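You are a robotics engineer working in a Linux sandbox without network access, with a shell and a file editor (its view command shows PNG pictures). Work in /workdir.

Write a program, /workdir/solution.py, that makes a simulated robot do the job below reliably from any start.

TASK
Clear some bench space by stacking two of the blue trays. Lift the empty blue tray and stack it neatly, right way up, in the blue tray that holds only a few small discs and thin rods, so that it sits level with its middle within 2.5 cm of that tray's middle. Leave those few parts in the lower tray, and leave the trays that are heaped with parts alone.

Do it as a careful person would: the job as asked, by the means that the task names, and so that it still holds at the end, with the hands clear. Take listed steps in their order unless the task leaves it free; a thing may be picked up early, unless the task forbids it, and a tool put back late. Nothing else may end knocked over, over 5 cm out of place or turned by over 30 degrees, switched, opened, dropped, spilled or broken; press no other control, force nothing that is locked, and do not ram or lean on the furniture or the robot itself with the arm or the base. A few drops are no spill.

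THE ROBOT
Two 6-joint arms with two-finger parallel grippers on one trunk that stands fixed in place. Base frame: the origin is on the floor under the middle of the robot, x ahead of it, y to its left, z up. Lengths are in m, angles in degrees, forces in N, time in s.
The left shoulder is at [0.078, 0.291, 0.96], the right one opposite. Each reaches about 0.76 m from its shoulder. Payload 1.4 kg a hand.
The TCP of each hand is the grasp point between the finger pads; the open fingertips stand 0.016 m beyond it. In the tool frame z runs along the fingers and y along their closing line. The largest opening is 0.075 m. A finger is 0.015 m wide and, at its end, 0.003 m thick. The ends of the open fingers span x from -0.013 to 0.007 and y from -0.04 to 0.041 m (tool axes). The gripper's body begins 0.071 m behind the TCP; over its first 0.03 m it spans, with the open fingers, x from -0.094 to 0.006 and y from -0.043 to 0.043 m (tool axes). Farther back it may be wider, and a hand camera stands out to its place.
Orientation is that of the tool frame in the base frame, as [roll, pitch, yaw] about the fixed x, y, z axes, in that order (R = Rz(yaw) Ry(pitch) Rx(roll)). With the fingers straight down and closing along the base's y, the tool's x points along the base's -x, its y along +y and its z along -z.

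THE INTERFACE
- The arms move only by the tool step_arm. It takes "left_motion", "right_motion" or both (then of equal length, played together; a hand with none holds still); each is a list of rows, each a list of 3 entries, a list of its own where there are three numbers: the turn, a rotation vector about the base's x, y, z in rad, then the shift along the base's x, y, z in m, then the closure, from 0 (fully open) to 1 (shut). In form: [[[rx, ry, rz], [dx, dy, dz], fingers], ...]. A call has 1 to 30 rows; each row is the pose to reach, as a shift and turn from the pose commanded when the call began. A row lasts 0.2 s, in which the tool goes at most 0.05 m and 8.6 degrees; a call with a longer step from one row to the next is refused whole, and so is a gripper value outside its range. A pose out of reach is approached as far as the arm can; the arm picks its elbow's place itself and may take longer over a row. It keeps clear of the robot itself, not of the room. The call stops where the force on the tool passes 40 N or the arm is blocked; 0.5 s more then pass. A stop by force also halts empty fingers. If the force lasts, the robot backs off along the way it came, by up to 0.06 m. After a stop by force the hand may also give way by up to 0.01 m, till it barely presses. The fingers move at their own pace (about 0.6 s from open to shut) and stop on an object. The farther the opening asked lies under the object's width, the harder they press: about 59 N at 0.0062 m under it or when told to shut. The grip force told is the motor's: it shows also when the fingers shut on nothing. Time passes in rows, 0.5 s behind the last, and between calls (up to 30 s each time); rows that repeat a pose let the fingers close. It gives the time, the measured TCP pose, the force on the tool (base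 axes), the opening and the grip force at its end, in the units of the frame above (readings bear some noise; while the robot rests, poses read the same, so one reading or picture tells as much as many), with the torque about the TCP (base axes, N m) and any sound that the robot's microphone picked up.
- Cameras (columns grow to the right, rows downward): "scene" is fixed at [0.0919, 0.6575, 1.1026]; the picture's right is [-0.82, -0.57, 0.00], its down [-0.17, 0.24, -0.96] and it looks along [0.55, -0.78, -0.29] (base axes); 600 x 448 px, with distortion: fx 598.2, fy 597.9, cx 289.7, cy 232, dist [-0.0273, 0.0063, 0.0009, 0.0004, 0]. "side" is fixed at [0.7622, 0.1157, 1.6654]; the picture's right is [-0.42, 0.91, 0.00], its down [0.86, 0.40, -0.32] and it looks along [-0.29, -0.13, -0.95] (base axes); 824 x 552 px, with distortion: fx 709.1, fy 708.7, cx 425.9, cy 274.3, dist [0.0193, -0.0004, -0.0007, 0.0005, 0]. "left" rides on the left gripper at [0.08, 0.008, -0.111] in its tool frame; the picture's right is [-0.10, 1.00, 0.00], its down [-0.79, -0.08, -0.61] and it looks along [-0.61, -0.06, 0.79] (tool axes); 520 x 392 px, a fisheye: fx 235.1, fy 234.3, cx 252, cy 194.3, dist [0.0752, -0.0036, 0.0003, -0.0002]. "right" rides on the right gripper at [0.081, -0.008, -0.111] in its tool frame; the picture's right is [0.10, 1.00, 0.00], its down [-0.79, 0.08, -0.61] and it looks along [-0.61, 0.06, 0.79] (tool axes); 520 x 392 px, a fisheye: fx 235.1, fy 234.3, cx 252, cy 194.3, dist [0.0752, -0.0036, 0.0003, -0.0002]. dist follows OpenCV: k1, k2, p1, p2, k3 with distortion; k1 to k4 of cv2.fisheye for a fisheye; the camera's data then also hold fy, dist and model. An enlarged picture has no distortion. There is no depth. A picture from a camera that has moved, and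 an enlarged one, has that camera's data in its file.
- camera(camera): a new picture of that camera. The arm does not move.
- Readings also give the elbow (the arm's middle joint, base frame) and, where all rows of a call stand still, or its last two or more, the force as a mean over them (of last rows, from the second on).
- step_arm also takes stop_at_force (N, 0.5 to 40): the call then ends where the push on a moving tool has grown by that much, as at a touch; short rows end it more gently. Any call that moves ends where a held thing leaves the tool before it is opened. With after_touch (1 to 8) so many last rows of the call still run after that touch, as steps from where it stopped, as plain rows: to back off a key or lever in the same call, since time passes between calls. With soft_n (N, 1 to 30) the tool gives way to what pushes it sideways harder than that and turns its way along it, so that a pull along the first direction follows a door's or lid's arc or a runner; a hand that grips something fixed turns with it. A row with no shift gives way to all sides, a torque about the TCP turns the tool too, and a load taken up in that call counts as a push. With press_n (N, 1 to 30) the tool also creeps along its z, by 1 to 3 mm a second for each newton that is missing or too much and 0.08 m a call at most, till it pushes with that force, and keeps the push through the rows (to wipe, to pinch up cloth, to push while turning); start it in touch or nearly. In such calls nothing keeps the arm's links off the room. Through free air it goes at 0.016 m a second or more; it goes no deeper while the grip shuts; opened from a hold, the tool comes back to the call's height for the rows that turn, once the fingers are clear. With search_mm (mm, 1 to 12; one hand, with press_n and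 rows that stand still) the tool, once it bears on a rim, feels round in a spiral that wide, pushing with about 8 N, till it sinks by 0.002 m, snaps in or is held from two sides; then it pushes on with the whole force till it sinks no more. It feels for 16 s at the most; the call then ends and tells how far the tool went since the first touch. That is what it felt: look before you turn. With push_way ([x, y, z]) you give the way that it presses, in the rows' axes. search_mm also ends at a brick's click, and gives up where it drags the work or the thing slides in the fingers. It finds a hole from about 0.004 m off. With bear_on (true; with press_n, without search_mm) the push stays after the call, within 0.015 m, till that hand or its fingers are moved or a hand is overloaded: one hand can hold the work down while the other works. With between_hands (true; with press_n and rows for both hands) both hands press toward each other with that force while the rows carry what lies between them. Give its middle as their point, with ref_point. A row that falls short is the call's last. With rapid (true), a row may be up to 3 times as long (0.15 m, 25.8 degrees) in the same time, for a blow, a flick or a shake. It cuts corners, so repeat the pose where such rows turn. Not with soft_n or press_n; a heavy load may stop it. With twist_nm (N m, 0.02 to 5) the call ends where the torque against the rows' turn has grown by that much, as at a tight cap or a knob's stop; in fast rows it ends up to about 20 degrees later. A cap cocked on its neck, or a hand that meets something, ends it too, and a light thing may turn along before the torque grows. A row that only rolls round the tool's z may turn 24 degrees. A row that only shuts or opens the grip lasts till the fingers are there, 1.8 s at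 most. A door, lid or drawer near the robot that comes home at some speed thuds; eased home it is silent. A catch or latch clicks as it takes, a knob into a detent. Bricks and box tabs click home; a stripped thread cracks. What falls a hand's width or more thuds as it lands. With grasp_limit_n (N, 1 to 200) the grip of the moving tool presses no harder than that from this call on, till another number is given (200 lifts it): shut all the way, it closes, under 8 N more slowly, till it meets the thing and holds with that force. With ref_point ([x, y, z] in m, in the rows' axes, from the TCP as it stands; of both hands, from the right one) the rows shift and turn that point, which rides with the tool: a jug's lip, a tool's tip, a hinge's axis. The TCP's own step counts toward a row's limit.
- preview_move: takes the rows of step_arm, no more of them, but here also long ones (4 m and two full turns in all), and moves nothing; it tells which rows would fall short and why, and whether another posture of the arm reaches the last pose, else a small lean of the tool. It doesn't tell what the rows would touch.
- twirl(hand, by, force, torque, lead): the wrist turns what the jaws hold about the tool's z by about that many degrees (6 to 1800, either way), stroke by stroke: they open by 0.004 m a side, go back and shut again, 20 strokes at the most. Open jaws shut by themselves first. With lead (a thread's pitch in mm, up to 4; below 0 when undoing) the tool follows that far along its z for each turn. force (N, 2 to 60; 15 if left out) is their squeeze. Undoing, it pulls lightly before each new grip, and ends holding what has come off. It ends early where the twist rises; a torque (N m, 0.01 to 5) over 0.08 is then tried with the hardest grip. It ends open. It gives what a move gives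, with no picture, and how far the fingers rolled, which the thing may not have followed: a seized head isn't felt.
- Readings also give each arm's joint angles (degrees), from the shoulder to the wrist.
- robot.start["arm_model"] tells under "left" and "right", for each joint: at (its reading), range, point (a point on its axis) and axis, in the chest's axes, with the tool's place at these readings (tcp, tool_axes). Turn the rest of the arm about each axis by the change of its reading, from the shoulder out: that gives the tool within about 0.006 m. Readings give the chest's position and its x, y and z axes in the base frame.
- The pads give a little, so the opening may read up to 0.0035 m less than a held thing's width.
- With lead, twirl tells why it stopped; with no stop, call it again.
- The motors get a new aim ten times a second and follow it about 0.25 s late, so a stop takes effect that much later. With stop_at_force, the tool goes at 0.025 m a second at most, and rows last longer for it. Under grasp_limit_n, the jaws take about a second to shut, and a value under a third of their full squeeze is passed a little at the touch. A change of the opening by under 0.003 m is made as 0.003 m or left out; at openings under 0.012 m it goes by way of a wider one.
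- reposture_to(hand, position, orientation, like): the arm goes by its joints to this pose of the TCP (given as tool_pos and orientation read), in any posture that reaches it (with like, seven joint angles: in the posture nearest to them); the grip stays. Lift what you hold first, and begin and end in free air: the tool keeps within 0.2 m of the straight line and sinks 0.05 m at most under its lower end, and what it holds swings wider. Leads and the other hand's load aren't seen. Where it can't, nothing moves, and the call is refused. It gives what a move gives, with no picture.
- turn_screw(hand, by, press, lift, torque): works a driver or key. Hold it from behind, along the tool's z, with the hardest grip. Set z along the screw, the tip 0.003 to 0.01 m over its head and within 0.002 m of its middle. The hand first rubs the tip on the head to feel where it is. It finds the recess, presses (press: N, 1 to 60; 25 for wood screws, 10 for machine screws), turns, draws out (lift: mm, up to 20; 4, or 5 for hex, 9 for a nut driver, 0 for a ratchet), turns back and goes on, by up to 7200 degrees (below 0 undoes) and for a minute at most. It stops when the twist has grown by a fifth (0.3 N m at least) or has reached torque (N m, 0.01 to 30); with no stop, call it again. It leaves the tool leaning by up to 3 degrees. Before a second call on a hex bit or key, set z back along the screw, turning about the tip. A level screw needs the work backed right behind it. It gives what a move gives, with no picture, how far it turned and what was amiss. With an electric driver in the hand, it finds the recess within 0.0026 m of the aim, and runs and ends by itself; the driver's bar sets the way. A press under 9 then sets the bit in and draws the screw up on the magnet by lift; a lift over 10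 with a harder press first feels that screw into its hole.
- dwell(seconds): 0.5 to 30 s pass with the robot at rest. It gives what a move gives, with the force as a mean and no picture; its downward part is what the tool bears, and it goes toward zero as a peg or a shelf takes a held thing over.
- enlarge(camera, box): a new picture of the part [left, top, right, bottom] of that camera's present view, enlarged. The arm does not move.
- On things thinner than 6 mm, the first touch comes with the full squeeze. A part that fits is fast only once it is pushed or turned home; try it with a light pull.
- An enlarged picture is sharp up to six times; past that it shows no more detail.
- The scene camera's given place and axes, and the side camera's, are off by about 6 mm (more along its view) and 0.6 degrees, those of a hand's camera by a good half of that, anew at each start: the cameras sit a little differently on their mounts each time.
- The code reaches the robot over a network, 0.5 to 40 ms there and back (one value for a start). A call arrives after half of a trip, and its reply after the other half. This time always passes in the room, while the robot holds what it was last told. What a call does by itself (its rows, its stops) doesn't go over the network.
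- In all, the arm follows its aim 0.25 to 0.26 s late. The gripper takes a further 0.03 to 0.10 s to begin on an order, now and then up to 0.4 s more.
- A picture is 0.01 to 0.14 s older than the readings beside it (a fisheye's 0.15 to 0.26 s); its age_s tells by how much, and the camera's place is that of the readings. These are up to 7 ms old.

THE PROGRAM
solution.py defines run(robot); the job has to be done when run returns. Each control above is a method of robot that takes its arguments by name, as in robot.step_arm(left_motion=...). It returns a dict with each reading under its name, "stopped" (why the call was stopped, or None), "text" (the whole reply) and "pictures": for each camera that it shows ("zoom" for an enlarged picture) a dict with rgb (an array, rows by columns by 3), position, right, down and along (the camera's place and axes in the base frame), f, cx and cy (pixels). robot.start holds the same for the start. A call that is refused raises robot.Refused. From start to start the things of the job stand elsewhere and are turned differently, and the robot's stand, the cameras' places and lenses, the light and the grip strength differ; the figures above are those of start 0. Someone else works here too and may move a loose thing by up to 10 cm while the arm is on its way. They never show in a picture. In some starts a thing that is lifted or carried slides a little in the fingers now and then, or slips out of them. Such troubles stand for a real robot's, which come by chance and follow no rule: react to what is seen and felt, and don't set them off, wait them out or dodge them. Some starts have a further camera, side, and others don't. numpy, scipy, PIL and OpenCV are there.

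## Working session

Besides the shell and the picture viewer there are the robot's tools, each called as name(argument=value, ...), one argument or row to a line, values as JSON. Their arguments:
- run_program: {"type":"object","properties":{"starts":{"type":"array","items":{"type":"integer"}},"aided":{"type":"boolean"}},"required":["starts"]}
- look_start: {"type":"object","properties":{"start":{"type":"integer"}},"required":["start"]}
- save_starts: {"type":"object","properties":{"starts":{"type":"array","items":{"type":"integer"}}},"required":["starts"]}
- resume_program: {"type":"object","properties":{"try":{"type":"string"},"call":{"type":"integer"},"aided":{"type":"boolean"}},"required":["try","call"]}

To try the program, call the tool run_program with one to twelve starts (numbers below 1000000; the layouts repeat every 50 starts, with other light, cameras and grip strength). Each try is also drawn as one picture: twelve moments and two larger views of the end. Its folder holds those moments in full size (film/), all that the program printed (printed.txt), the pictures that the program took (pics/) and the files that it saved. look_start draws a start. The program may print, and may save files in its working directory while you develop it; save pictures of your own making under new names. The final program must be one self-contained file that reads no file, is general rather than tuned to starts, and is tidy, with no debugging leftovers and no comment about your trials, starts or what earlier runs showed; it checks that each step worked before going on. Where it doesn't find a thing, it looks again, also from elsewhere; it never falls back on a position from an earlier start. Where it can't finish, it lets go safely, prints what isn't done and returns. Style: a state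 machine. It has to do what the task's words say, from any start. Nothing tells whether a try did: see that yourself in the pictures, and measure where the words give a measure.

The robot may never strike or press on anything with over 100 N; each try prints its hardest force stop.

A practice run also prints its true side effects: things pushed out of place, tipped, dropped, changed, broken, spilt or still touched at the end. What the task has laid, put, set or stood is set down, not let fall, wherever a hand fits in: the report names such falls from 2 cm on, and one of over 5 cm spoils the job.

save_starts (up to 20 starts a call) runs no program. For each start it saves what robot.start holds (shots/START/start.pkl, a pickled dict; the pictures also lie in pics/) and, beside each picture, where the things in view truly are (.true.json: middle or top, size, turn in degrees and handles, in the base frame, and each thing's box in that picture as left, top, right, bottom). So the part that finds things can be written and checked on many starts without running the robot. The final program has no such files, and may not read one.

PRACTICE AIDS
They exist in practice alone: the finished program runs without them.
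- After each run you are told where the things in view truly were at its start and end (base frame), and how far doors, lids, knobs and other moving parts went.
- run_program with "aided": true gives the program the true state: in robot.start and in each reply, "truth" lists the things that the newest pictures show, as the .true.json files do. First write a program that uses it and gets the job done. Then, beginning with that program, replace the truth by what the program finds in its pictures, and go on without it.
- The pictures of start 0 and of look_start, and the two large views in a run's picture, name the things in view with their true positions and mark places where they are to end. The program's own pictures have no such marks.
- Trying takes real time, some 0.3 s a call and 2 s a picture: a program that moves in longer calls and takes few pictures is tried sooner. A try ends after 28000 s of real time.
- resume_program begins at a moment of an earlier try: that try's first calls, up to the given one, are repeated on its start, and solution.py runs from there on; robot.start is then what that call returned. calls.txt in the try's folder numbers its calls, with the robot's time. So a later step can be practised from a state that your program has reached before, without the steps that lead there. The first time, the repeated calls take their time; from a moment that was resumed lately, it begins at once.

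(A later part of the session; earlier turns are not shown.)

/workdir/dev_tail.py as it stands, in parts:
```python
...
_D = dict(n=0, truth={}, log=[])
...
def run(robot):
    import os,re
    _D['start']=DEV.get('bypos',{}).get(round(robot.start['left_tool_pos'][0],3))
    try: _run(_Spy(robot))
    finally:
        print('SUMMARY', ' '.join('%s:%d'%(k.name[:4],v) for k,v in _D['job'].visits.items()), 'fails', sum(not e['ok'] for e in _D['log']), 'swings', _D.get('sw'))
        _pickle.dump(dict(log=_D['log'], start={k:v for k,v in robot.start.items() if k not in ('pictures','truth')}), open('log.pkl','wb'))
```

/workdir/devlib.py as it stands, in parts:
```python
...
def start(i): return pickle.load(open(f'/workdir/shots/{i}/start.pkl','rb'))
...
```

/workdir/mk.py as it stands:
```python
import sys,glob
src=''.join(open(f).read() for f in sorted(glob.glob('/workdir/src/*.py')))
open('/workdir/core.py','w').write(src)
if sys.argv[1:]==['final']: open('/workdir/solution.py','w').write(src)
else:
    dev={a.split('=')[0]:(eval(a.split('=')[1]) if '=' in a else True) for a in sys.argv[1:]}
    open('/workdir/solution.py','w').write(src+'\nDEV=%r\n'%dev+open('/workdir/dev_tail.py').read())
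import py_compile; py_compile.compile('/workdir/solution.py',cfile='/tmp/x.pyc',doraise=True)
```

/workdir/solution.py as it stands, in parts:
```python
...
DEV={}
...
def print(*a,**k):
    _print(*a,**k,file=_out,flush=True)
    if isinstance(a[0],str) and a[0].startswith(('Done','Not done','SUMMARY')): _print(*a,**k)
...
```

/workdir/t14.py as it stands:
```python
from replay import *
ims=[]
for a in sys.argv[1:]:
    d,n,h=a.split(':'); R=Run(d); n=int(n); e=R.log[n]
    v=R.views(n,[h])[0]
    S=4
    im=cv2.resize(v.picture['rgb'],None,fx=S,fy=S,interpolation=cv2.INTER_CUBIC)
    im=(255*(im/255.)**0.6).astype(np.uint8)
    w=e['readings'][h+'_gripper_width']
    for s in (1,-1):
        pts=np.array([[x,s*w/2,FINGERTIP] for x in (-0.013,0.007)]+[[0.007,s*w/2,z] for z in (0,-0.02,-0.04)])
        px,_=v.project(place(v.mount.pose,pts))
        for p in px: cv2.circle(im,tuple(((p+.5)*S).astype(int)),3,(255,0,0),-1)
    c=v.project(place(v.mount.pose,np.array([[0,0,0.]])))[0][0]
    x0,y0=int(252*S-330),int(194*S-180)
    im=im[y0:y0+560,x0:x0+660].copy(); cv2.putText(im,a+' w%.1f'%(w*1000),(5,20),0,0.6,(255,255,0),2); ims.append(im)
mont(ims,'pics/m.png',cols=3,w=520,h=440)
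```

```bash
cd /workdir; cat > v.sh <<'E'
#!/bin/bash
# v.sh RUN FROM TO
sed -n "/$2/,/$3/p" runs/$1/dev.txt | cut -c1-210 | sed -e 's/ track ok//' ${4:--e 's/ K(.*\] / /'}
E
cat > v.sh <<'E'
#!/bin/bash
awk -v a="$2" -v b="$3" '$0~a&&!d{f=1} f{print} f&&$0~b&&n++>0{exit}' runs/$1/dev.txt | cut -c1-210 | sed -e 's/ track ok//' -e 's/ K(.*\] / /'
E
chmod +x v.sh; head -30 runs/022_start75/dev.txt | cut -c1-210 | sed -e 's/ track ok//' -e 's/ K(.*\] / /'; echo; sed -n '8,42p' runs/022_start15/dev.txt | cut -c1-210 | sed -e 's/ track ok//'
```

```text
SURVEY t=0
  #1 identify ok 2.0s S(621 -123 787 y135.1 t0.0)[618 -117 786 y135 t0] 1.00 1.00
    OFFSETS {'right': [-2.2, 1.1, 2.5], 'left': [-0.3, 0.0, 2.9]}
CHOOSE t=6
    left swing 0  grip [99.  0. -8.] z [-0.52  0.   -0.86] err [ 1.9 -4.7  8.1  1.8 -1.9 -0.5] w 0.033
APPROACH t=6
  #2 0.4s S(621 -123 787 y135.1 t0.1)[618 -117 786 y135 t0] 1.00 1.00
GRASP t=16
  #3 0.4s S(621 -123 787 y135.0 t0.1)[618 -117 786 y135 t0] 1.00 1.00
  #4 0.4s S(621 -123 787 y135.0 t0.1)[618 -117 786 y135 t0] 0.99 1.00
  #5 0.5s S(621 -123 787 y135.0 t0.1)[618 -117 786 y135 t0] 0.99 1.00
  #6 0.4s S(622 -124 787 y134.9 t0.1)[619 -118 786 y135 t0] 0.99 0.99
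  #7 0.5s S(621 -124 787 y134.9 t0.1)[619 -118 786 y135 t0] 0.98 1.00
    left swing 0  grip [99.  0. -8.] z [-0.52  0.   -0.86] err [ 1.9 -5.1 -0.9  0.1 -2.7 -0.8] w 0.0085
LIFT t=36
  #8 0.4s S(621 -125 839 y134.7 t9.6)[616 -117 839 y135 t9] 0.96 1.00
  #9 2.0s S(625 -132 822 y133.7 t25.2)[617 -121 823 y134 t26] 0.96 1.00
    left swing 36  grip [112.   2.   1.] z [-0.92 -0.01 -0.39] err [-0.9 -7.2  1.4  0.5 -2.  -0.7] w 0.0065
SET_ASIDE t=44
RELEASE t=50
SURVEY t=57
  #10 0.4s S(623 -127 787 y133.2 t0.3)[620 -121 786 y133 t0] 1.00 1.00
CHOOSE t=62
    left swing 0  grip [98.  4. -9.] z [-0.5  -0.26 -0.83] err [ 1.1 -4.8  7.7  1.7 -2.  -0.4] w 0.0333
APPROACH t=62
  #11 0.4s S(623 -126 787 y133.3 t0.1)[620 -121 786 y133 t0] 1.00 1.00
GRASP t=70
  #12 0.4s S(623 -127 787 y133.2 t0.1)[620 -121 786 y133 t0] 1.00 1.00
  #13 0.4s S(623 -127 787 y133.2 t0.1)[620 -121 786 y133 t0] 0.99 0.99
  #14 0.4s S(623 -127 786 y133.2 t0.1)[620 -121 786 y133 t0] 0.99 0.99

GRASP t=15
  #3 0.4s S(618 -114 786 y135.2 t0.2)[617 -113 786 y135 t0] K(472 229 786 y118.1 t0.1)[474 234 786 y118 t0] 1.00 0.98
  #4 0.4s S(618 -114 786 y135.2 t0.0)[617 -113 786 y135 t0] K(473 229 786 y118.1 t0.1)[474 234 786 y118 t0] 0.97 0.99
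  #5 0.4s S(618 -114 786 y135.2 t0.0)[617 -113 786 y135 t0] K(472 229 786 y118.2 t0.1)[474 234 786 y118 t0] 0.95 0.99
    left swing 0  grip [99.  0. -8.] z [-0.52  0.   -0.86] err [-1.1  1.9 -7.2  2.6  0.3 -1.5] w 0.0084
LIFT t=29
  #6 0.4s S(617 -114 856 y135.0 t0.8)[616 -113 857 y135 t1] K(472 229 786 y118.2 t0.1)[474 234 786 y118 t0] 0.93 0.97
    left swing 0  grip [98.  2. -8.] z [-0.51 -0.   -0.86] err [-2.5 -0.4 -8.7  2.8  0.8 -1.6] w 0.0084
CARRY t=33
    STOPPED stopped in row 9 (left hand): the held thing left the tool; the commanded pose is now the measured one
    left swing 0  grip [98.  2. -8.] z [-0.51 -0.   -0.86] err [-2.5 -0.4 -8.7  2.8  0.8 -1.6] w 0.0
SET_ASIDE t=36
RELEASE t=36
SURVEY t=42
  #7 2.3s S(562 -3 785 y125.9 t0.4)[562 -1 786 y126 t0] K(472 230 785 y118.1 t0.1)[474 234 786 y118 t0] 0.99 0.95
CHOOSE t=47
    right swing 0  grip [  0. 134.  -8.] z [-0.   -0.52 -0.86] err [ 0.3  3.2 -3.7  4.4  2.6 -1.9] w 0.0333
APPROACH t=47
  #8 1.3s S(618 -32 786 y126.3 t0.5)[617 -31 786 y126 t0] K(473 229 786 y118.1 t0.1)[474 234 786 y118 t0] 0.99 0.96
SURVEY t=61
  #9 0.5s S(618 -32 786 y126.2 t0.2)[617 -31 786 y126 t0] K(473 229 786 y118.1 t0.1)[474 234 786 y118 t0] 0.99 0.96
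CHOOSE t=66
    left swing 0  grip [99.  0. -8.] z [-0.52  0.   -0.86] err [-1.4 -5.2 -1.4  1.9  1.3 -1.3] w 0.033
APPROACH t=66
  #10 0.4s S(618 -32 786 y126.3 t0.4)[617 -31 786 y126 t0] K(472 230 785 y117.9 t0.1)[474 234 786 y118 t0] 0.99 0.97
GRASP t=73
  #11 0.4s S(618 -32 786 y126.2 t0.5)[617 -31 786 y126 t0] K(472 230 786 y118.0 t0.1)[474 234 786 y118 t0] 0.99 0.99
  #12 0.4s S(618 -32 786 y126.1 t0.4)[617 -31 786 y126 t0] K(472 230 786 y118.0 t0.0)[474 234 786 y118 t0] 0.99 0.99
  #13 0.4s S(618 -32 786 y126.1 t0.4)[617 -31 786 y126 t0] K(472 230 786 y118.0 t0.0)[474 234 786 y118 t0] 0.98 0.99
    left swing 0  grip [99.  0. -8.] z [-0.52  0.   -0.86] err [-0.6  1.8 -5.8  1.9  0.6 -1.6] w 0.0081
LIFT t=86
  #14 0.4s S(615 -32 856 y126.7 t0.9)[615 -31 858 y126 t0] K(472 229 785 y117.9 t0.1)[474 234 786 y118 t0] 0.95 0.97
    left swing 1  grip [ 96.  -4. -10.] z [-0.5  -0.   -0.87] err [ 0.1  1.  -8.   2.2  1.4 -1.8] w 0.0081
CARRY t=90
  #15 0.6s S(539 90 870 y120.3 t1.6)[540 94 869 y120 t1] K(472 230 786 y118.0 t0.0)[474 234 786 y118 t0] 0.88 0.99
```

```bash
cd /workdir; cat grips.py; sed -i 's/im=cv2.resize(v.picture\[.rgb.\],/im=cv2.resize(v.picture["rgb"][...,::-1].copy(),/; s/(255,0,0),-1/(0,0,255),-1/' t14.py; python t14.py 022_start75:7:left 022_start75:8:left 022_start75:9:left 022_start25:5:left 022_start25:6:left 022_start25:7:left; python grips.py 022_start75 022_start25
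```

```text
import pickle,glob,sys,numpy as np
from core import *
np.set_printoptions(precision=1,suppress=True,linewidth=250)
for f in sum([sorted(glob.glob('runs/%s*/log.pkl'%a)) for a in sys.argv[1:]],[]):
    L=pickle.load(open(f,'rb'))['log']; out=[]
    for e in L:
        if e['spare'] is None: continue
        r=e['readings']
        for h in HANDS:
            tool=nudged(tool_pose(r,h),e['errors'][h]); g=inverse(e['spare'])@tool
            tip=place(g,np.array([[0,0,FINGERTIP]]))[0]
            if abs(outline_distance(tip))<0.03 and tip[2]<0.005 and tip[2]>-.04:
                k=np.argmax(np.abs(tip[:2])/TRAY_HALF); s=np.sign(tip[k])
                out.append('%s%s in%.0f d%.0f L%.0f p%.0f w%.1f F%.0f'%(e['n'],'' if e['ok'] else '!',-outline_distance(tip)*1000,-tip[2]*1000,np.degrees(np.arctan2(-s*g[k,2],-g[2,2])),np.degrees(np.arcsin(g[1-k,2])),r[h+'_gripper_width']*1000,r[h+'_gripper_force']))
    print(f[5:-8],' | '.join(out))
022_start75 4 in15 d19 L32 p0 w33.0 F0 | 5 in12 d20 L31 p0 w33.0 F0 | 6 in18 d18 L32 p-0 w20.1 F0 | 7 in17 d23 L31 p-0 w20.1 F0 | 8 in15 d17 L39 p1 w8.8 F55 | 9 in10 d5 L67 p-0 w6.5 F56 | 13 in14 d15 L31 p-15 w33.3 F0 | 14 in18 d21 L31 p-15 w20.4 F0 | 15 in14 d18 L36 p-15 w8.8 F55 | 16 in14 d18 L36 p-15 w8.8 F55 | 17 in13 d17 L36 p-14 w8.8 F55 | 18 in15 d18 L37 p-14 w8.8 F55 | 19 in14 d17 L37 p-14 w8.8 F55 | 20 in13 d16 L35 p-14 w8.8 F55
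022_start25 4 in14 d25 L32 p1 w32.6 F0 | 5 in12 d15 L30 p-0 w32.6 F0 | 6 in16 d21 L32 p0 w20.5 F0 | 7 in16 d18 L33 p-0 w8.6 F55 | 8 in16 d17 L33 p-0 w8.6 F55 | 9 in16 d19 L34 p0 w8.6 F55 | 10 in14 d20 L34 p1 w8.6 F55 | 11 in14 d21 L35 p1 w8.6 F55 | 12 in14 d20 L34 p1 w8.6 F55
```

View /workdir/pics/m.png

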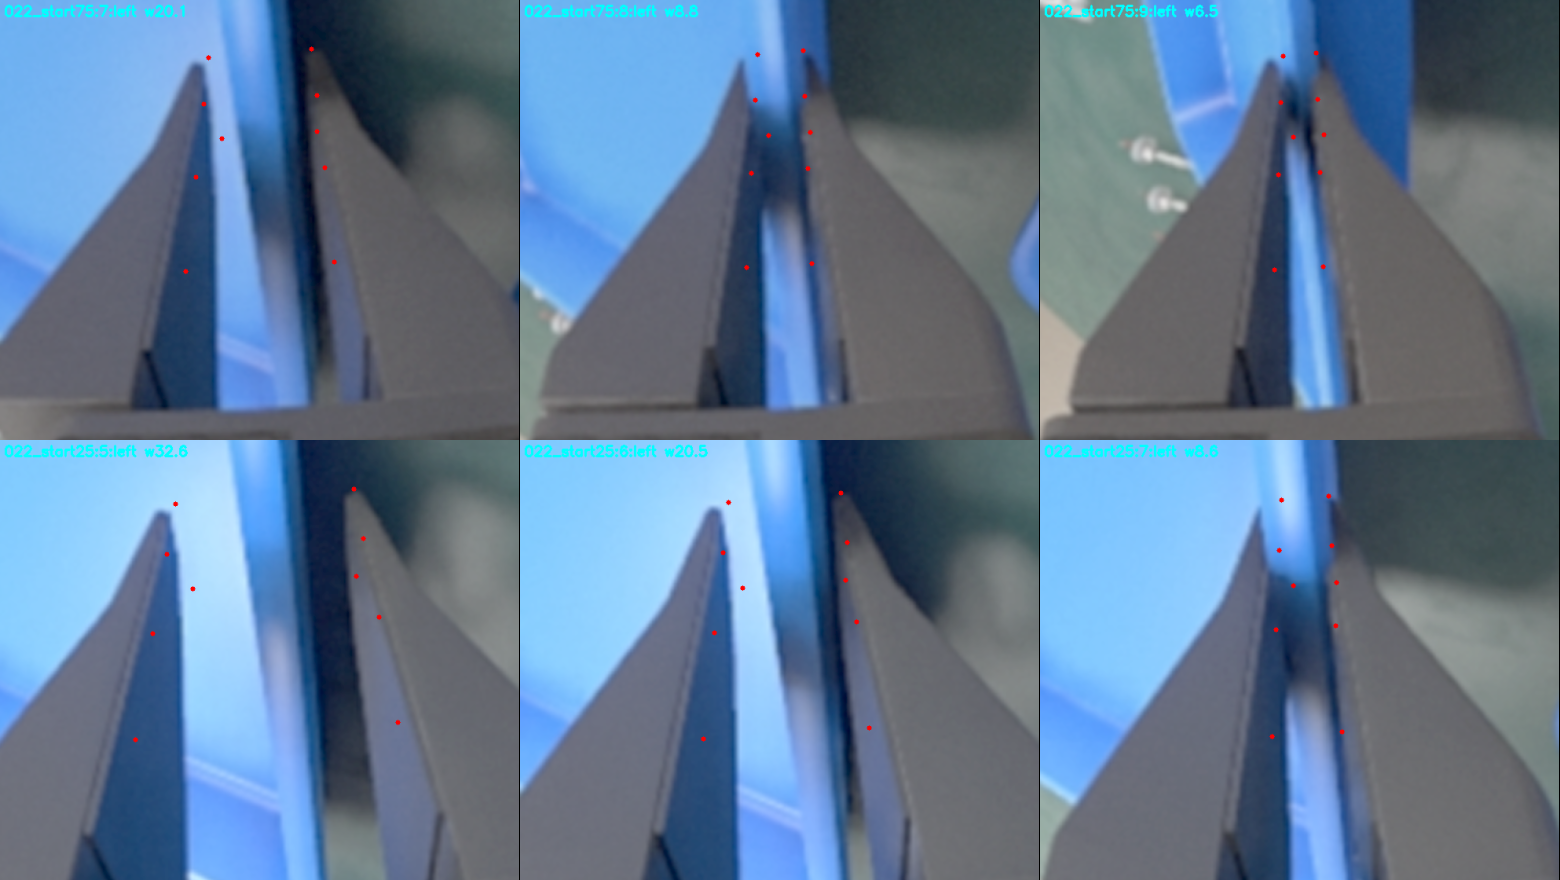

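```bash
cd /workdir; cat > bypos.py <<'E'
import pickle,sys
d={round(pickle.load(open(f'shots/{i}/start.pkl','rb'))['left_tool_pos'][0],3):int(i) for i in sys.argv[1:]}
assert len(d)==len(sys.argv)-1, d
print('bypos='+repr(d).replace(' ',''))
E
python mk.py $(python bypos.py 0 1 2 3 4 5 6 7) "drop={0:3,1:2,2:4}" "badseat={3:(0.015,0.0),4:(-0.01,0.02)}" "staging={5:1,7:1}" "blind={6:2,7:1}"; grep -n "^DEV" solution.py
```

```text
1224:DEV={'drop': {0: 3, 1: 2, 2: 4}, 'badseat': {3: (0.015, 0.0), 4: (-0.01, 0.02)}, 'staging': {5: 1, 7: 1}, 'blind': {6: 2, 7: 1}}Traceback (most recent call last):
  File "/workdir/bypos.py", line 3, in <module>
    assert len(d)==len(sys.argv)-1, d
           ^^^^^^^^^^^^^^^^^^^^^^^
AssertionError: {0.294: 0, 0.31: 1, 0.337: 3, 0.314: 4, 0.297: 5, 0.338: 6, 0.299: 7}
```

run_program(
  starts=[0,1,2,3,4,5,6,7],
  aided=true,
)

```text
start 0: the program ran to its end; ended at 70 s after 95 calls; force stops 0; side effects: none; picture: runs/023_start0/film.png
truly, at the start (base frame, m): spare tray middle [0.627, -0.125, 0.768], turned 135.0 degrees; kit tray middle [0.504, 0.182, 0.768], turned -39.0 degrees; wired heater core middle [0.507, 0.211, 0.757], turned 56.0 degrees; insulating sleeve middle [0.5, 0.084, 0.755], turned 61.0 degrees; insulating sleeve middle [0.517, 0.105, 0.755], turned 52.0 degrees; insulating sleeve middle [0.534, 0.126, 0.755], turned 43.0 degrees; wired heater core middle [0.528, 0.242, 0.757], turned 52.0 degrees; wired heater core middle [0.548, 0.272, 0.757], turned 49.0 degrees
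truly, at the end (base frame, m): spare tray middle [0.502, 0.181, 0.796], turned 141.0 degrees; kit tray middle [0.501, 0.182, 0.768], turned -39.0 degrees; top left small parts cabinet drawer middle [0.7, 0.481, 0.984], slid to 0.0 (shut 0.0, open 0.125)
truly, parts that move: top left small parts cabinet drawer slides from 0 (shut) to 125 (open) mm: 0 at the start, 0 to 0 on the way, 0 at the end; middle second small parts cabinet drawer slides from 0 (shut) to 125 (open) mm: 0 at the start, 0 to 0 on the way, 0 at the end; middle third small parts cabinet drawer slides from 0 (shut) to 125 (open) mm: 0 at the start, 0 to 0 on the way, 0 at the end; middle left small parts cabinet drawer slides from 0 (shut) to 125 (open) mm: 0 at the start, 0 to 0 on the way, 0 at the end; bottom left small parts cabinet drawer slides from 0 (shut) to 125 (open) mm: 0 at the start, 0 to 0 on the way, 0 at the end; bottom second small parts cabinet drawer slides from 0 (shut) to 125 (open) mm: 0 at the start, 0 to 0 on the way, 0 at the end; top second small parts cabinet drawer slides from 0 (shut) to 125 (open) mm: 0 at the start, 0 to 0 on the way, 0 at the end; bottom third small parts cabinet drawer slides from 0 (shut) to 125 (open) mm: 0 at the start, 0 to 0 on the way, 0 at the end
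Done: the empty tray sits level in the tray with the few parts.
SUMMARY SURV:2 CHOO:1 APPR:1 GRAS:1 LIFT:1 CARR:2 ALIG:1 INSE:1 RELE:1 fails 0 swings ['l1', 'i1']

start 1: the program ran to its end; ended at 73 s after 95 calls; force stops 0; side effects: none; picture: runs/023_start1/film.png
truly, at the start (base frame, m): spare tray middle [0.611, -0.064, 0.768], turned 135.0 degrees; kit tray middle [0.511, 0.255, 0.768], turned -140.0 degrees; insulating sleeve middle [0.416, 0.278, 0.755], turned -40.0 degrees; insulating sleeve middle [0.433, 0.258, 0.755], turned -49.0 degrees; insulating sleeve middle [0.451, 0.237, 0.755], turned -58.0 degrees; wired heater core middle [0.539, 0.246, 0.757], turned -45.0 degrees; wired heater core middle [0.565, 0.22, 0.757], turned -49.0 degrees; wired heater core middle [0.591, 0.194, 0.757], turned -53.0 degrees
truly, at the end (base frame, m): spare tray middle [0.509, 0.25, 0.796], turned -140.0 degrees; kit tray middle [0.509, 0.25, 0.768], turned -140.0 degrees
truly, parts that move: middle left small parts cabinet drawer slides from 0 (shut) to 125 (open) mm: 0 at the start, 0 to 0 on the way, 0 at the end; bottom left small parts cabinet drawer slides from 0 (shut) to 125 (open) mm: 0 at the start, 0 to 0 on the way, 0 at the end; middle second small parts cabinet drawer slides from 0 (shut) to 125 (open) mm: 0 at the start, 0 to 0 on the way, 0 at the end; bottom second small parts cabinet drawer slides from 0 (shut) to 125 (open) mm: 0 at the start, 0 to 0 on the way, 0 at the end
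Done: the empty tray sits level in the tray with the few parts.
SUMMARY SURV:2 CHOO:1 APPR:1 GRAS:1 LIFT:1 CARR:2 ALIG:1 INSE:1 RELE:1 fails 0 swings ['l1', 'i0']

start 2: the program ran to its end; ended at 69 s after 93 calls; force stops 0; side effects: none; picture: runs/023_start2/film.png
truly, at the start (base frame, m): spare tray middle [0.58, -0.102, 0.768], turned 135.0 degrees; kit tray middle [0.457, 0.23, 0.768], turned -35.0 degrees; wired heater core middle [0.459, 0.259, 0.757], turned 60.0 degrees; insulating sleeve middle [0.46, 0.132, 0.755], turned 65.0 degrees; insulating sleeve middle [0.475, 0.154, 0.755], turned 56.0 degrees; insulating sleeve middle [0.491, 0.176, 0.755], turned 47.0 degrees; wired heater core middle [0.478, 0.291, 0.757], turned 56.0 degrees; wired heater core middle [0.496, 0.323, 0.757], turned 52.0 degrees; plastic shell middle [0.669, 0.45, 0.869], turned 45.0 degrees; disc tub lid middle [0.728, 0.12, 0.798], turned -45.0 degrees; fibre wick middle [0.738, 0.383, 0.867], turned 45.0 degrees; disc tub middle [0.728, 0.12, 0.775], turned -45.0 degrees; plastic shell middle [0.69, 0.472, 0.869], turned 49.0 degrees
truly, at the end (base frame, m): spare tray middle [0.45, 0.231, 0.796], turned 144.0 degrees; kit tray middle [0.449, 0.231, 0.768], turned -36.0 degrees; top left small parts cabinet drawer middle [0.7, 0.481, 0.984], slid to 0.0 (shut 0.0, open 0.125)
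truly, parts that move: top left small parts cabinet drawer slides from 0 (shut) to 125 (open) mm: 0 at the start, 0 to 0 on the way, 0 at the end; middle second small parts cabinet drawer slides from 0 (shut) to 125 (open) mm: 0 at the start, 0 to 0 on the way, 0 at the end; bottom second small parts cabinet drawer slides from 0 (shut) to 125 (open) mm: 0 at the start, 0 to 0 on the way, 0 at the end; middle left small parts cabinet drawer slides from 0 (shut) to 125 (open) mm: 0 at the start, 0 to 0 on the way, 0 at the end; bottom left small parts cabinet drawer slides from 0 (shut) to 125 (open) mm: 0 at the start, 0 to 0 on the way, 0 at the end; top second small parts cabinet drawer slides from 0 (shut) to 125 (open) mm: 0 at the start, 0 to 0 on the way, 0 at the end
Done: the empty tray sits level in the tray with the few parts.
SUMMARY SURV:2 CHOO:1 APPR:1 GRAS:1 LIFT:1 CARR:2 ALIG:1 INSE:1 RELE:1 fails 0 swings ['l3', 'i6']

start 3: the program ran to its end; ended at 68 s after 94 calls; force stops 0; side effects: none; picture: runs/023_start3/film.png
truly, at the start (base frame, m): spare tray middle [0.567, -0.113, 0.768], turned 135.0 degrees; kit tray middle [0.363, 0.152, 0.768], turned -52.0 degrees; wired heater core middle [0.373, 0.18, 0.757], turned 43.0 degrees; wired heater core middle [0.4, 0.205, 0.757], turned 39.0 degrees; wired heater core middle [0.428, 0.23, 0.756], turned 35.0 degrees; insulating sleeve middle [0.378, 0.091, 0.755], turned 30.0 degrees; insulating sleeve middle [0.357, 0.075, 0.755], turned 39.0 degrees; insulating sleeve middle [0.335, 0.058, 0.755], turned 48.0 degrees; plastic shell middle [0.669, 0.451, 0.869], turned 45.0 degrees; disc tub lid middle [0.728, 0.12, 0.798], turned -45.0 degrees; disc tub middle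 [0.728, 0.12, 0.775], turned -45.0 degrees; fibre wick middle [0.738, 0.383, 0.867], turned 45.0 degrees; plastic shell middle [0.69, 0.472, 0.869], turned 49.0 degrees
truly, at the end (base frame, m): spare tray middle [0.358, 0.156, 0.796], turned 127.0 degrees; kit tray middle [0.357, 0.156, 0.768], turned -53.0 degrees; top left small parts cabinet drawer middle [0.7, 0.482, 0.984], slid to 0.0 (shut 0.0, open 0.125)
truly, parts that move: top left small parts cabinet drawer slides from 0 (shut) to 125 (open) mm: 0 at the start, 0 to 0 on the way, 0 at the end
Done: the empty tray sits level in the tray with the few parts.
SUMMARY SURV:2 CHOO:1 APPR:1 GRAS:1 LIFT:1 CARR:2 ALIG:1 INSE:1 RELE:1 fails 0 swings ['l3', 'i3']

start 4: the program ran to its end; ended at 69 s after 96 calls; force stops 0; side effects: none; picture: runs/023_start4/film.png
truly, at the start (base frame, m): spare tray middle [0.613, -0.134, 0.768], turned 135.0 degrees; kit tray middle [0.414, 0.157, 0.768], turned -106.0 degrees; insulating sleeve middle [0.323, 0.123, 0.755], turned -6.0 degrees; insulating sleeve middle [0.349, 0.115, 0.755], turned -15.0 degrees; insulating sleeve middle [0.375, 0.108, 0.755], turned -24.0 degrees; wired heater core middle [0.443, 0.165, 0.757], turned -11.0 degrees; silicone disc middle [0.452, 0.086, 0.756], turned -66.0 degrees; wired heater core middle [0.479, 0.158, 0.756], turned -15.0 degrees; silicone disc middle [0.489, 0.072, 0.756], turned -106.0 degrees; wired heater core middle [0.515, 0.151, 0.756], turned -19.0 degrees
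truly, at the end (base frame, m): spare tray middle [0.411, 0.162, 0.796], turned 74.0 degrees; kit tray middle [0.411, 0.163, 0.768], turned -106.0 degrees; top left small parts cabinet drawer middle [0.7, 0.481, 0.984], slid to 0.0 (shut 0.0, open 0.125)
truly, parts that move: top left small parts cabinet drawer slides from 0 (shut) to 125 (open) mm: 0 at the start, 0 to 0 on the way, 0 at the end; middle left small parts cabinet drawer slides from 0 (shut) to 125 (open) mm: 0 at the start, 0 to 0 on the way, 0 at the end; bottom left small parts cabinet drawer slides from 0 (shut) to 125 (open) mm: 0 at the start, 0 to 0 on the way, 0 at the end; bottom second small parts cabinet drawer slides from 0 (shut) to 125 (open) mm: 0 at the start, 0 to 0 on the way, 0 at the end; middle second small parts cabinet drawer slides from 0 (shut) to 125 (open) mm: 0 at the start, 0 to 0 on the way, 0 at the end; top second small parts cabinet drawer slides from 0 (shut) to 125 (open) mm: 0 at the start, 0 to 0 on the way, 0 at the end; bottom third small parts cabinet drawer slides from 0 (shut) to 125 (open) mm: 0 at the start, 0 to 0 on the way, 0 at the end; middle third small parts cabinet drawer slides from 0 (shut) to 125 (open) mm: 0 at the start, 0 to 0 on the way, 0 at the end
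Done: the empty tray sits level in the tray with the few parts.
SUMMARY SURV:2 CHOO:1 APPR:1 GRAS:1 LIFT:1 CARR:2 ALIG:1 INSE:1 RELE:1 fails 0 swings ['l2', 'i2']

start 5: the program ran to its end; ended at 70 s after 93 calls; force stops 0; side effects: none; picture: runs/023_start5/film.png
truly, at the start (base frame, m): spare tray middle [0.59, -0.103, 0.768], turned 135.0 degrees; kit tray middle [0.452, 0.202, 0.768], turned -150.0 degrees; insulating sleeve middle [0.389, 0.194, 0.755], turned -68.0 degrees; insulating sleeve middle [0.376, 0.218, 0.755], turned -59.0 degrees; insulating sleeve middle [0.362, 0.241, 0.755], turned -50.0 degrees; wired heater core middle [0.478, 0.188, 0.757], turned -55.0 degrees; wired heater core middle [0.499, 0.157, 0.757], turned -59.0 degrees; wired heater core middle [0.52, 0.127, 0.757], turned -63.0 degrees
truly, at the end (base frame, m): spare tray middle [0.45, 0.198, 0.796], turned -150.0 degrees; kit tray middle [0.449, 0.198, 0.768], turned -151.0 degrees; top left small parts cabinet drawer middle [0.7, 0.481, 0.984], slid to 0.0 (shut 0.0, open 0.125)
truly, parts that move: top left small parts cabinet drawer slides from 0 (shut) to 125 (open) mm: 0 at the start, 0 to 0 on the way, 0 at the end
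Done: the empty tray sits level in the tray with the few parts.
SUMMARY SURV:2 CHOO:1 APPR:1 GRAS:1 LIFT:1 CARR:2 ALIG:1 INSE:1 RELE:1 fails 0 swings ['l1', 'i1']

start 6: the program ran to its end; ended at 71 s after 96 calls; force stops 0; side effects: none; picture: runs/023_start6/film.png
truly, at the start (base frame, m): spare tray middle [0.619, -0.049, 0.768], turned 135.0 degrees; kit tray middle [0.404, 0.122, 0.768], turned -40.0 degrees; wired heater core middle [0.408, 0.152, 0.756], turned 55.0 degrees; wired heater core middle [0.429, 0.182, 0.756], turned 51.0 degrees; wired heater core middle [0.451, 0.212, 0.756], turned 47.0 degrees; insulating sleeve middle [0.432, 0.066, 0.755], turned 42.0 degrees; insulating sleeve middle [0.414, 0.045, 0.755], turned 51.0 degrees; insulating sleeve middle [0.397, 0.025, 0.755], turned 60.0 degrees; disc tub lid middle [0.728, 0.191, 0.798], turned -45.0 degrees; disc tub middle [0.728, 0.191, 0.775], turned -45.0 degrees
truly, at the end (base frame, m): spare tray middle [0.398, 0.125, 0.796], turned 139.0 degrees; kit tray middle [0.398, 0.126, 0.768], turned -41.0 degrees
Done: the empty tray sits level in the tray with the few parts.
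SUMMARY SURV:2 CHOO:1 APPR:1 GRAS:1 LIFT:1 CARR:2 ALIG:1 INSE:1 RELE:1 fails 0 swings ['l0', 'i1']

start 7: the program ran to its end; ended at 90 s after 121 calls; force stops 0; side effects: none; picture: runs/023_start7/film.png
truly, at the start (base frame, m): spare tray middle [0.602, -0.06, 0.768], turned 135.0 degrees; kit tray middle [0.414, 0.205, 0.768], turned -51.0 degrees; insulating sleeve middle [0.389, 0.11, 0.755], turned 49.0 degrees; insulating sleeve middle [0.41, 0.127, 0.755], turned 40.0 degrees; insulating sleeve middle [0.431, 0.144, 0.755], turned 31.0 degrees; wired heater core middle [0.423, 0.233, 0.757], turned 44.0 degrees; wired heater core middle [0.449, 0.258, 0.757], turned 40.0 degrees; wired heater core middle [0.476, 0.284, 0.756], turned 36.0 degrees
truly, at the end (base frame, m): spare tray middle [0.408, 0.206, 0.796], turned 129.0 degrees; kit tray middle [0.408, 0.206, 0.768], turned -51.0 degrees
truly, parts that move: middle left small parts cabinet drawer slides from 0 (shut) to 125 (open) mm: 0 at the start, 0 to 0 on the way, 0 at the end; bottom left small parts cabinet drawer slides from 0 (shut) to 125 (open) mm: 0 at the start, 0 to 0 on the way, 0 at the end
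Done: the empty tray sits level in the tray with the few parts.
SUMMARY SURV:3 CHOO:2 APPR:2 GRAS:1 LIFT:1 CARR:2 ALIG:1 INSE:1 RELE:1 fails 0 swings ['l0', 'i1']
```

```bash
cd /workdir; sed -i "s/round(pickle.load(open(f'shots\/{i}\/start.pkl','rb'))\['left_tool_pos'\]\[0\],3)/round(sum(pickle.load(open(f'shots\/{i}\/start.pkl','rb'))['left_tool_pos']),3)/" bypos.py
python - <<'E'
p='dev_tail.py'; s=open(p).read()
s=s.replace("_D['start']=DEV.get('bypos',{}).get(round(robot.start['left_tool_pos'][0],3))","_b=DEV.get('bypos',{0:None}); _D['start']=_b[min(_b,key=lambda k:abs(k-sum(robot.start['left_tool_pos'])))]")
open(p,'w').write(s)
E
B=$(python bypos.py 0 1 3 4 5 6 7 8) && python mk.py $B "drop={0:3,1:2,8:4}" "badseat={3:(0.015,0.0),4:(-0.01,0.02)}" "staging={5:1,7:1}" "blind={6:2,7:1}"; grep -n "^DEV" solution.py
```

```text
1224:DEV={'bypos': {1.45: 0, 1.516: 1, 1.484: 3, 1.429: 4, 1.443: 5, 1.487: 6, 1.457: 7, 1.514: 8}, 'drop': {0: 3, 1: 2, 8: 4}, 'badseat': {3: (0.015, 0.0), 4: (-0.01, 0.02)}, 'staging': {5: 1, 7: 1}, 'blind': {6: 2, 7: 1}}
```

run_program(
  starts=[0,1,8,3,4,5,6,7],
  aided=true,
)

```text
start 0: the program ran to its end; ended at 137 s after 184 calls; force stops 0; side effects: none; picture: runs/024_start0/film.png
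truly, at the start (base frame, m): spare tray middle [0.627, -0.125, 0.768], turned 135.0 degrees; kit tray middle [0.504, 0.182, 0.768], turned -39.0 degrees; wired heater core middle [0.507, 0.211, 0.757], turned 56.0 degrees; insulating sleeve middle [0.5, 0.084, 0.755], turned 61.0 degrees; insulating sleeve middle [0.517, 0.105, 0.755], turned 52.0 degrees; insulating sleeve middle [0.534, 0.126, 0.755], turned 43.0 degrees; wired heater core middle [0.528, 0.242, 0.757], turned 52.0 degrees; wired heater core middle [0.548, 0.272, 0.757], turned 49.0 degrees
truly, at the end (base frame, m): spare tray middle [0.49, 0.179, 0.796], turned 144.0 degrees; kit tray middle [0.49, 0.179, 0.768], turned -36.0 degrees; top left small parts cabinet drawer middle [0.7, 0.481, 0.984], slid to 0.0 (shut 0.0, open 0.125)
truly, parts that move: top left small parts cabinet drawer slides from 0 (shut) to 125 (open) mm: 0 at the start, 0 to 0 on the way, 0 at the end; middle second small parts cabinet drawer slides from 0 (shut) to 125 (open) mm: 0 at the start, 0 to 0 on the way, 0 at the end; middle third small parts cabinet drawer slides from 0 (shut) to 125 (open) mm: 0 at the start, 0 to 0 on the way, 0 at the end; middle left small parts cabinet drawer slides from 0 (shut) to 125 (open) mm: 0 at the start, 0 to 0 on the way, 0 at the end; bottom left small parts cabinet drawer slides from 0 (shut) to 125 (open) mm: 0 at the start, 0 to 0 on the way, 0 at the end; bottom second small parts cabinet drawer slides from 0 (shut) to 125 (open) mm: 0 at the start, 0 to 0 on the way, 0 at the end; top second small parts cabinet drawer slides from 0 (shut) to 125 (open) mm: 0 at the start, 0 to 0 on the way, 0 at the end; top third small parts cabinet drawer slides from 0 (shut)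 to 125 (open) mm: 0 at the start, 0 to 0 on the way, 0 at the end
Done: the empty tray sits level in the tray with the few parts.
SUMMARY SURV:3 CHOO:2 APPR:2 GRAS:2 LIFT:2 CARR:3 SET_:1 RELE:2 ALIG:3 INSE:2 fails 0 swings ['l1', 'l2', 'i3', 'i3']

start 1: the program ran to its end; ended at 111 s after 143 calls; force stops 0; side effects: none; picture: runs/024_start1/film.png
truly, at the start (base frame, m): spare tray middle [0.611, -0.064, 0.768], turned 135.0 degrees; kit tray middle [0.511, 0.255, 0.768], turned -140.0 degrees; insulating sleeve middle [0.416, 0.278, 0.755], turned -40.0 degrees; insulating sleeve middle [0.433, 0.258, 0.755], turned -49.0 degrees; insulating sleeve middle [0.451, 0.237, 0.755], turned -58.0 degrees; wired heater core middle [0.539, 0.246, 0.757], turned -45.0 degrees; wired heater core middle [0.565, 0.22, 0.757], turned -49.0 degrees; wired heater core middle [0.591, 0.194, 0.757], turned -53.0 degrees
truly, at the end (base frame, m): spare tray middle [0.51, 0.247, 0.796], turned -141.0 degrees; kit tray middle [0.51, 0.247, 0.768], turned -141.0 degrees
truly, parts that move: middle left small parts cabinet drawer slides from 0 (shut) to 125 (open) mm: 0 at the start, 0 to 0 on the way, 0 at the end; bottom left small parts cabinet drawer slides from 0 (shut) to 125 (open) mm: 0 at the start, 0 to 0 on the way, 0 at the end; middle second small parts cabinet drawer slides from 0 (shut) to 125 (open) mm: 0 at the start, 0 to 0 on the way, 0 at the end; bottom second small parts cabinet drawer slides from 0 (shut) to 125 (open) mm: 0 at the start, 0 to 0 on the way, 0 at the end
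Done: the empty tray sits level in the tray with the few parts.
SUMMARY SURV:3 CHOO:2 APPR:2 GRAS:2 LIFT:2 CARR:2 SET_:1 RELE:2 ALIG:1 INSE:1 fails 0 swings ['l0', 'l0', 'i1']

start 8: the program ran to its end; ended at 151 s after 266 calls; force stops 0; side effects: none; picture: runs/024_start8/film.png
truly, at the start (base frame, m): spare tray middle [0.646, -0.131, 0.768], turned 135.0 degrees; kit tray middle [0.455, 0.154, 0.768], turned -25.0 degrees; wired heater core middle [0.452, 0.183, 0.757], turned 70.0 degrees; wired heater core middle [0.464, 0.218, 0.757], turned 66.0 degrees; wired heater core middle [0.477, 0.253, 0.757], turned 62.0 degrees; insulating sleeve middle [0.497, 0.107, 0.755], turned 57.0 degrees; insulating sleeve middle [0.486, 0.083, 0.755], turned 66.0 degrees; insulating sleeve middle [0.475, 0.058, 0.755], turned 75.0 degrees; plastic shell middle [0.669, 0.45, 0.869], turned 45.0 degrees; disc tub lid middle [0.728, 0.12, 0.798], turned -45.0 degrees; disc tub middle [0.728, 0.12, 0.775], turned -45.0 degrees
truly, at the end (base frame, m): spare tray middle [0.609, -0.028, 0.768], turned 147.0 degrees; kit tray middle [0.464, 0.189, 0.768], turned -30.0 degrees; insulating sleeve middle [0.475, 0.09, 0.755], turned 70.0 degrees; insulating sleeve middle [0.488, 0.114, 0.755], turned 61.0 degrees; insulating sleeve middle [0.501, 0.137, 0.755], turned 52.0 degrees; finished heater unit middle [0.835, -0.061, 0.757], turned 45.0 degrees; crumpled empty polythene bag middle [0.86, -0.381, 0.768]; wired heater core middle [0.477, 0.251, 0.757], turned 62.0 degrees; wired heater core middle [0.492, 0.285, 0.757], turned 58.0 degrees; wired heater core middle [0.461, 0.217, 0.757], turned 66.0 degrees; disc tub lid middle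 [0.733, 0.125, 0.798], turned -39.0 degrees; top left small parts cabinet drawer middle [0.7, 0.481, 0.984], slid to 0.0 (shut 0.0, open 0.125); finished heater unit middle [0.862, -0.031, 0.757], turned 49.0 degrees; disc tub middle [0.733, 0.125, 0.775], turned -39.0 degrees
truly, parts that move: top left small parts cabinet drawer slides from 0 (shut) to 125 (open) mm: 0 at the start, 0 to 0 on the way, 0 at the end
Not done: the empty tray could not be seen to sit level in the tray with the few parts.
SUMMARY SURV:1 CHOO:1 APPR:1 GRAS:1 LIFT:1 CARR:2 ALIG:25 fails 0 swings ['l1']

start 3: the program ran to its end; ended at 190 s after 273 calls; force stops 1, the hardest at 48 N; side effects: none; picture: runs/024_start3/film.png
truly, at the start (base frame, m): spare tray middle [0.567, -0.113, 0.768], turned 135.0 degrees; kit tray middle [0.363, 0.152, 0.768], turned -52.0 degrees; wired heater core middle [0.373, 0.18, 0.757], turned 43.0 degrees; wired heater core middle [0.4, 0.205, 0.757], turned 39.0 degrees; wired heater core middle [0.428, 0.23, 0.756], turned 35.0 degrees; insulating sleeve middle [0.378, 0.091, 0.755], turned 30.0 degrees; insulating sleeve middle [0.357, 0.075, 0.755], turned 39.0 degrees; insulating sleeve middle [0.335, 0.058, 0.755], turned 48.0 degrees; plastic shell middle [0.669, 0.451, 0.869], turned 45.0 degrees; disc tub lid middle [0.728, 0.12, 0.798], turned -45.0 degrees; disc tub middle [0.728, 0.12, 0.775], turned -45.0 degrees; fibre wick middle [0.738, 0.383, 0.867], turned 45.0 degrees; plastic shell middle [0.69, 0.472, 0.869], turned 49.0 degrees
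truly, at the end (base frame, m): spare tray middle [0.37, 0.145, 0.796], turned 128.0 degrees; kit tray middle [0.369, 0.146, 0.768], turned -52.0 degrees; top left small parts cabinet drawer middle [0.7, 0.482, 0.984], slid to 0.0 (shut 0.0, open 0.125)
truly, parts that move: top left small parts cabinet drawer slides from 0 (shut) to 125 (open) mm: 0 at the start, 0 to 0 on the way, 0 at the end; bottom right small parts cabinet drawer slides from 0 (shut) to 125 (open) mm: 0 at the start, 0 to 0 on the way, 0 at the end; middle left small parts cabinet drawer slides from 0 (shut) to 125 (open) mm: 0 at the start, 0 to 0 on the way, 0 at the end
Done: the empty tray sits level in the tray with the few parts.
SUMMARY SURV:6 CHOO:5 APPR:5 GRAS:5 LIFT:2 CARR:3 ALIG:2 INSE:2 RELE:2 fails 0 swings ['l1', 'l2', 'i2']

start 4: the program ran to its end; ended at 117 s after 167 calls; force stops 0; side effects: none; picture: runs/024_start4/film.png
truly, at the start (base frame, m): spare tray middle [0.613, -0.134, 0.768], turned 135.0 degrees; kit tray middle [0.414, 0.157, 0.768], turned -106.0 degrees; insulating sleeve middle [0.323, 0.123, 0.755], turned -6.0 degrees; insulating sleeve middle [0.349, 0.115, 0.755], turned -15.0 degrees; insulating sleeve middle [0.375, 0.108, 0.755], turned -24.0 degrees; wired heater core middle [0.443, 0.165, 0.757], turned -11.0 degrees; silicone disc middle [0.452, 0.086, 0.756], turned -66.0 degrees; wired heater core middle [0.479, 0.158, 0.756], turned -15.0 degrees; silicone disc middle [0.489, 0.072, 0.756], turned -106.0 degrees; wired heater core middle [0.515, 0.151, 0.756], turned -19.0 degrees
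truly, at the end (base frame, m): spare tray middle [0.409, 0.165, 0.796], turned 79.0 degrees; kit tray middle [0.408, 0.165, 0.768], turned -101.0 degrees; top left small parts cabinet drawer middle [0.7, 0.481, 0.984], slid to 0.0 (shut 0.0, open 0.125)
truly, parts that move: top left small parts cabinet drawer slides from 0 (shut) to 125 (open) mm: 0 at the start, 0 to 0 on the way, 0 at the end; middle left small parts cabinet drawer slides from 0 (shut) to 125 (open) mm: 0 at the start, 0 to 0 on the way, 0 at the end; bottom left small parts cabinet drawer slides from 0 (shut) to 125 (open) mm: 0 at the start, 0 to 0 on the way, 0 at the end; bottom second small parts cabinet drawer slides from 0 (shut) to 125 (open) mm: 0 at the start, 0 to 0 on the way, 0 at the end; middle second small parts cabinet drawer slides from 0 (shut) to 125 (open) mm: 0 at the start, 0 to 0 on the way, 0 at the end; top second small parts cabinet drawer slides from 0 (shut) to 125 (open) mm: 0 at the start, 0 to 0 on the way, 0 at the end; bottom third small parts cabinet drawer slides from 0 (shut) to 125 (open) mm: 0 at the start, 0 to 0 on the way, 0 at the end; middle third small parts cabinet drawer slides from 0 (shut) to 125 (open) mm: 0 at the start, 0 to 0 on the way, 0 at the end
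Done: the empty tray sits level in the tray with the few parts.
SUMMARY SURV:3 CHOO:2 APPR:2 GRAS:2 LIFT:2 CARR:3 ALIG:2 INSE:2 RELE:2 fails 0 swings ['l2', 'l2', 'i1']

start 5: the program ran to its end; ended at 119 s after 158 calls; force stops 0; side effects: none; picture: runs/024_start5/film.png
truly, at the start (base frame, m): spare tray middle [0.59, -0.103, 0.768], turned 135.0 degrees; kit tray middle [0.452, 0.202, 0.768], turned -150.0 degrees; insulating sleeve middle [0.389, 0.194, 0.755], turned -68.0 degrees; insulating sleeve middle [0.376, 0.218, 0.755], turned -59.0 degrees; insulating sleeve middle [0.362, 0.241, 0.755], turned -50.0 degrees; wired heater core middle [0.478, 0.188, 0.757], turned -55.0 degrees; wired heater core middle [0.499, 0.157, 0.757], turned -59.0 degrees; wired heater core middle [0.52, 0.127, 0.757], turned -63.0 degrees
truly, at the end (base frame, m): spare tray middle [0.449, 0.196, 0.796], turned -150.0 degrees; kit tray middle [0.448, 0.197, 0.768], turned -150.0 degrees; top left small parts cabinet drawer middle [0.7, 0.481, 0.984], slid to 0.0 (shut 0.0, open 0.125)
truly, parts that move: top left small parts cabinet drawer slides from 0 (shut) to 125 (open) mm: 0 at the start, 0 to 0 on the way, 0 at the end
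Done: the empty tray sits level in the tray with the few parts.
SUMMARY SURV:3 CHOO:2 APPR:2 GRAS:2 LIFT:2 SET_:1 RELE:2 CARR:2 ALIG:1 INSE:1 fails 0 swings ['l2', 'l0', 'i0']

start 6: the program ran to its end; ended at 153 s after 171 calls; force stops 0; side effects: none; picture: runs/024_start6/film.png
truly, at the start (base frame, m): spare tray middle [0.619, -0.049, 0.768], turned 135.0 degrees; kit tray middle [0.404, 0.122, 0.768], turned -40.0 degrees; wired heater core middle [0.408, 0.152, 0.756], turned 55.0 degrees; wired heater core middle [0.429, 0.182, 0.756], turned 51.0 degrees; wired heater core middle [0.451, 0.212, 0.756], turned 47.0 degrees; insulating sleeve middle [0.432, 0.066, 0.755], turned 42.0 degrees; insulating sleeve middle [0.414, 0.045, 0.755], turned 51.0 degrees; insulating sleeve middle [0.397, 0.025, 0.755], turned 60.0 degrees; disc tub lid middle [0.728, 0.191, 0.798], turned -45.0 degrees; disc tub middle [0.728, 0.191, 0.775], turned -45.0 degrees
truly, at the end (base frame, m): spare tray middle [0.397, 0.125, 0.796], turned 140.0 degrees; kit tray middle [0.396, 0.125, 0.768], turned -40.0 degrees
truly, parts that move: top left small parts cabinet drawer slides from 0 (shut) to 125 (open) mm: 0 at the start, 0 to 0 on the way, 0 at the end
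Done: the empty tray sits level in the tray with the few parts.
SUMMARY SURV:5 CHOO:2 APPR:2 GRAS:2 LIFT:2 SET_:1 RELE:2 CARR:2 ALIG:1 INSE:1 fails 0 swings ['l19', 'l1', 'i3']

start 7: the program ran to its end; ended at 128 s after 156 calls; force stops 0; side effects: none; picture: runs/024_start7/film.png
truly, at the start (base frame, m): spare tray middle [0.602, -0.06, 0.768], turned 135.0 degrees; kit tray middle [0.414, 0.205, 0.768], turned -51.0 degrees; insulating sleeve middle [0.389, 0.11, 0.755], turned 49.0 degrees; insulating sleeve middle [0.41, 0.127, 0.755], turned 40.0 degrees; insulating sleeve middle [0.431, 0.144, 0.755], turned 31.0 degrees; wired heater core middle [0.423, 0.233, 0.757], turned 44.0 degrees; wired heater core middle [0.449, 0.258, 0.757], turned 40.0 degrees; wired heater core middle [0.476, 0.284, 0.756], turned 36.0 degrees
truly, at the end (base frame, m): spare tray middle [0.409, 0.204, 0.796], turned 129.0 degrees; kit tray middle [0.409, 0.205, 0.768], turned -51.0 degrees; top left small parts cabinet drawer middle [0.735, 0.517, 0.984], slid to 0.0 (shut 0.0, open 0.125); plastic shell middle [0.704, 0.486, 0.869], turned 45.0 degrees
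truly, parts that move: top left small parts cabinet drawer slides from 0 (shut) to 125 (open) mm: 0 at the start, 0 to 0 on the way, 0 at the end; middle left small parts cabinet drawer slides from 0 (shut) to 125 (open) mm: 0 at the start, 0 to 0 on the way, 0 at the end; bottom left small parts cabinet drawer slides from 0 (shut) to 125 (open) mm: 0 at the start, 0 to 0 on the way, 0 at the end
Done: the empty tray sits level in the tray with the few parts.
SUMMARY SURV:4 CHOO:2 APPR:2 GRAS:2 LIFT:2 SET_:1 RELE:2 CARR:2 ALIG:1 INSE:1 fails 0 swings ['l1', 'l1', 'i2']
```

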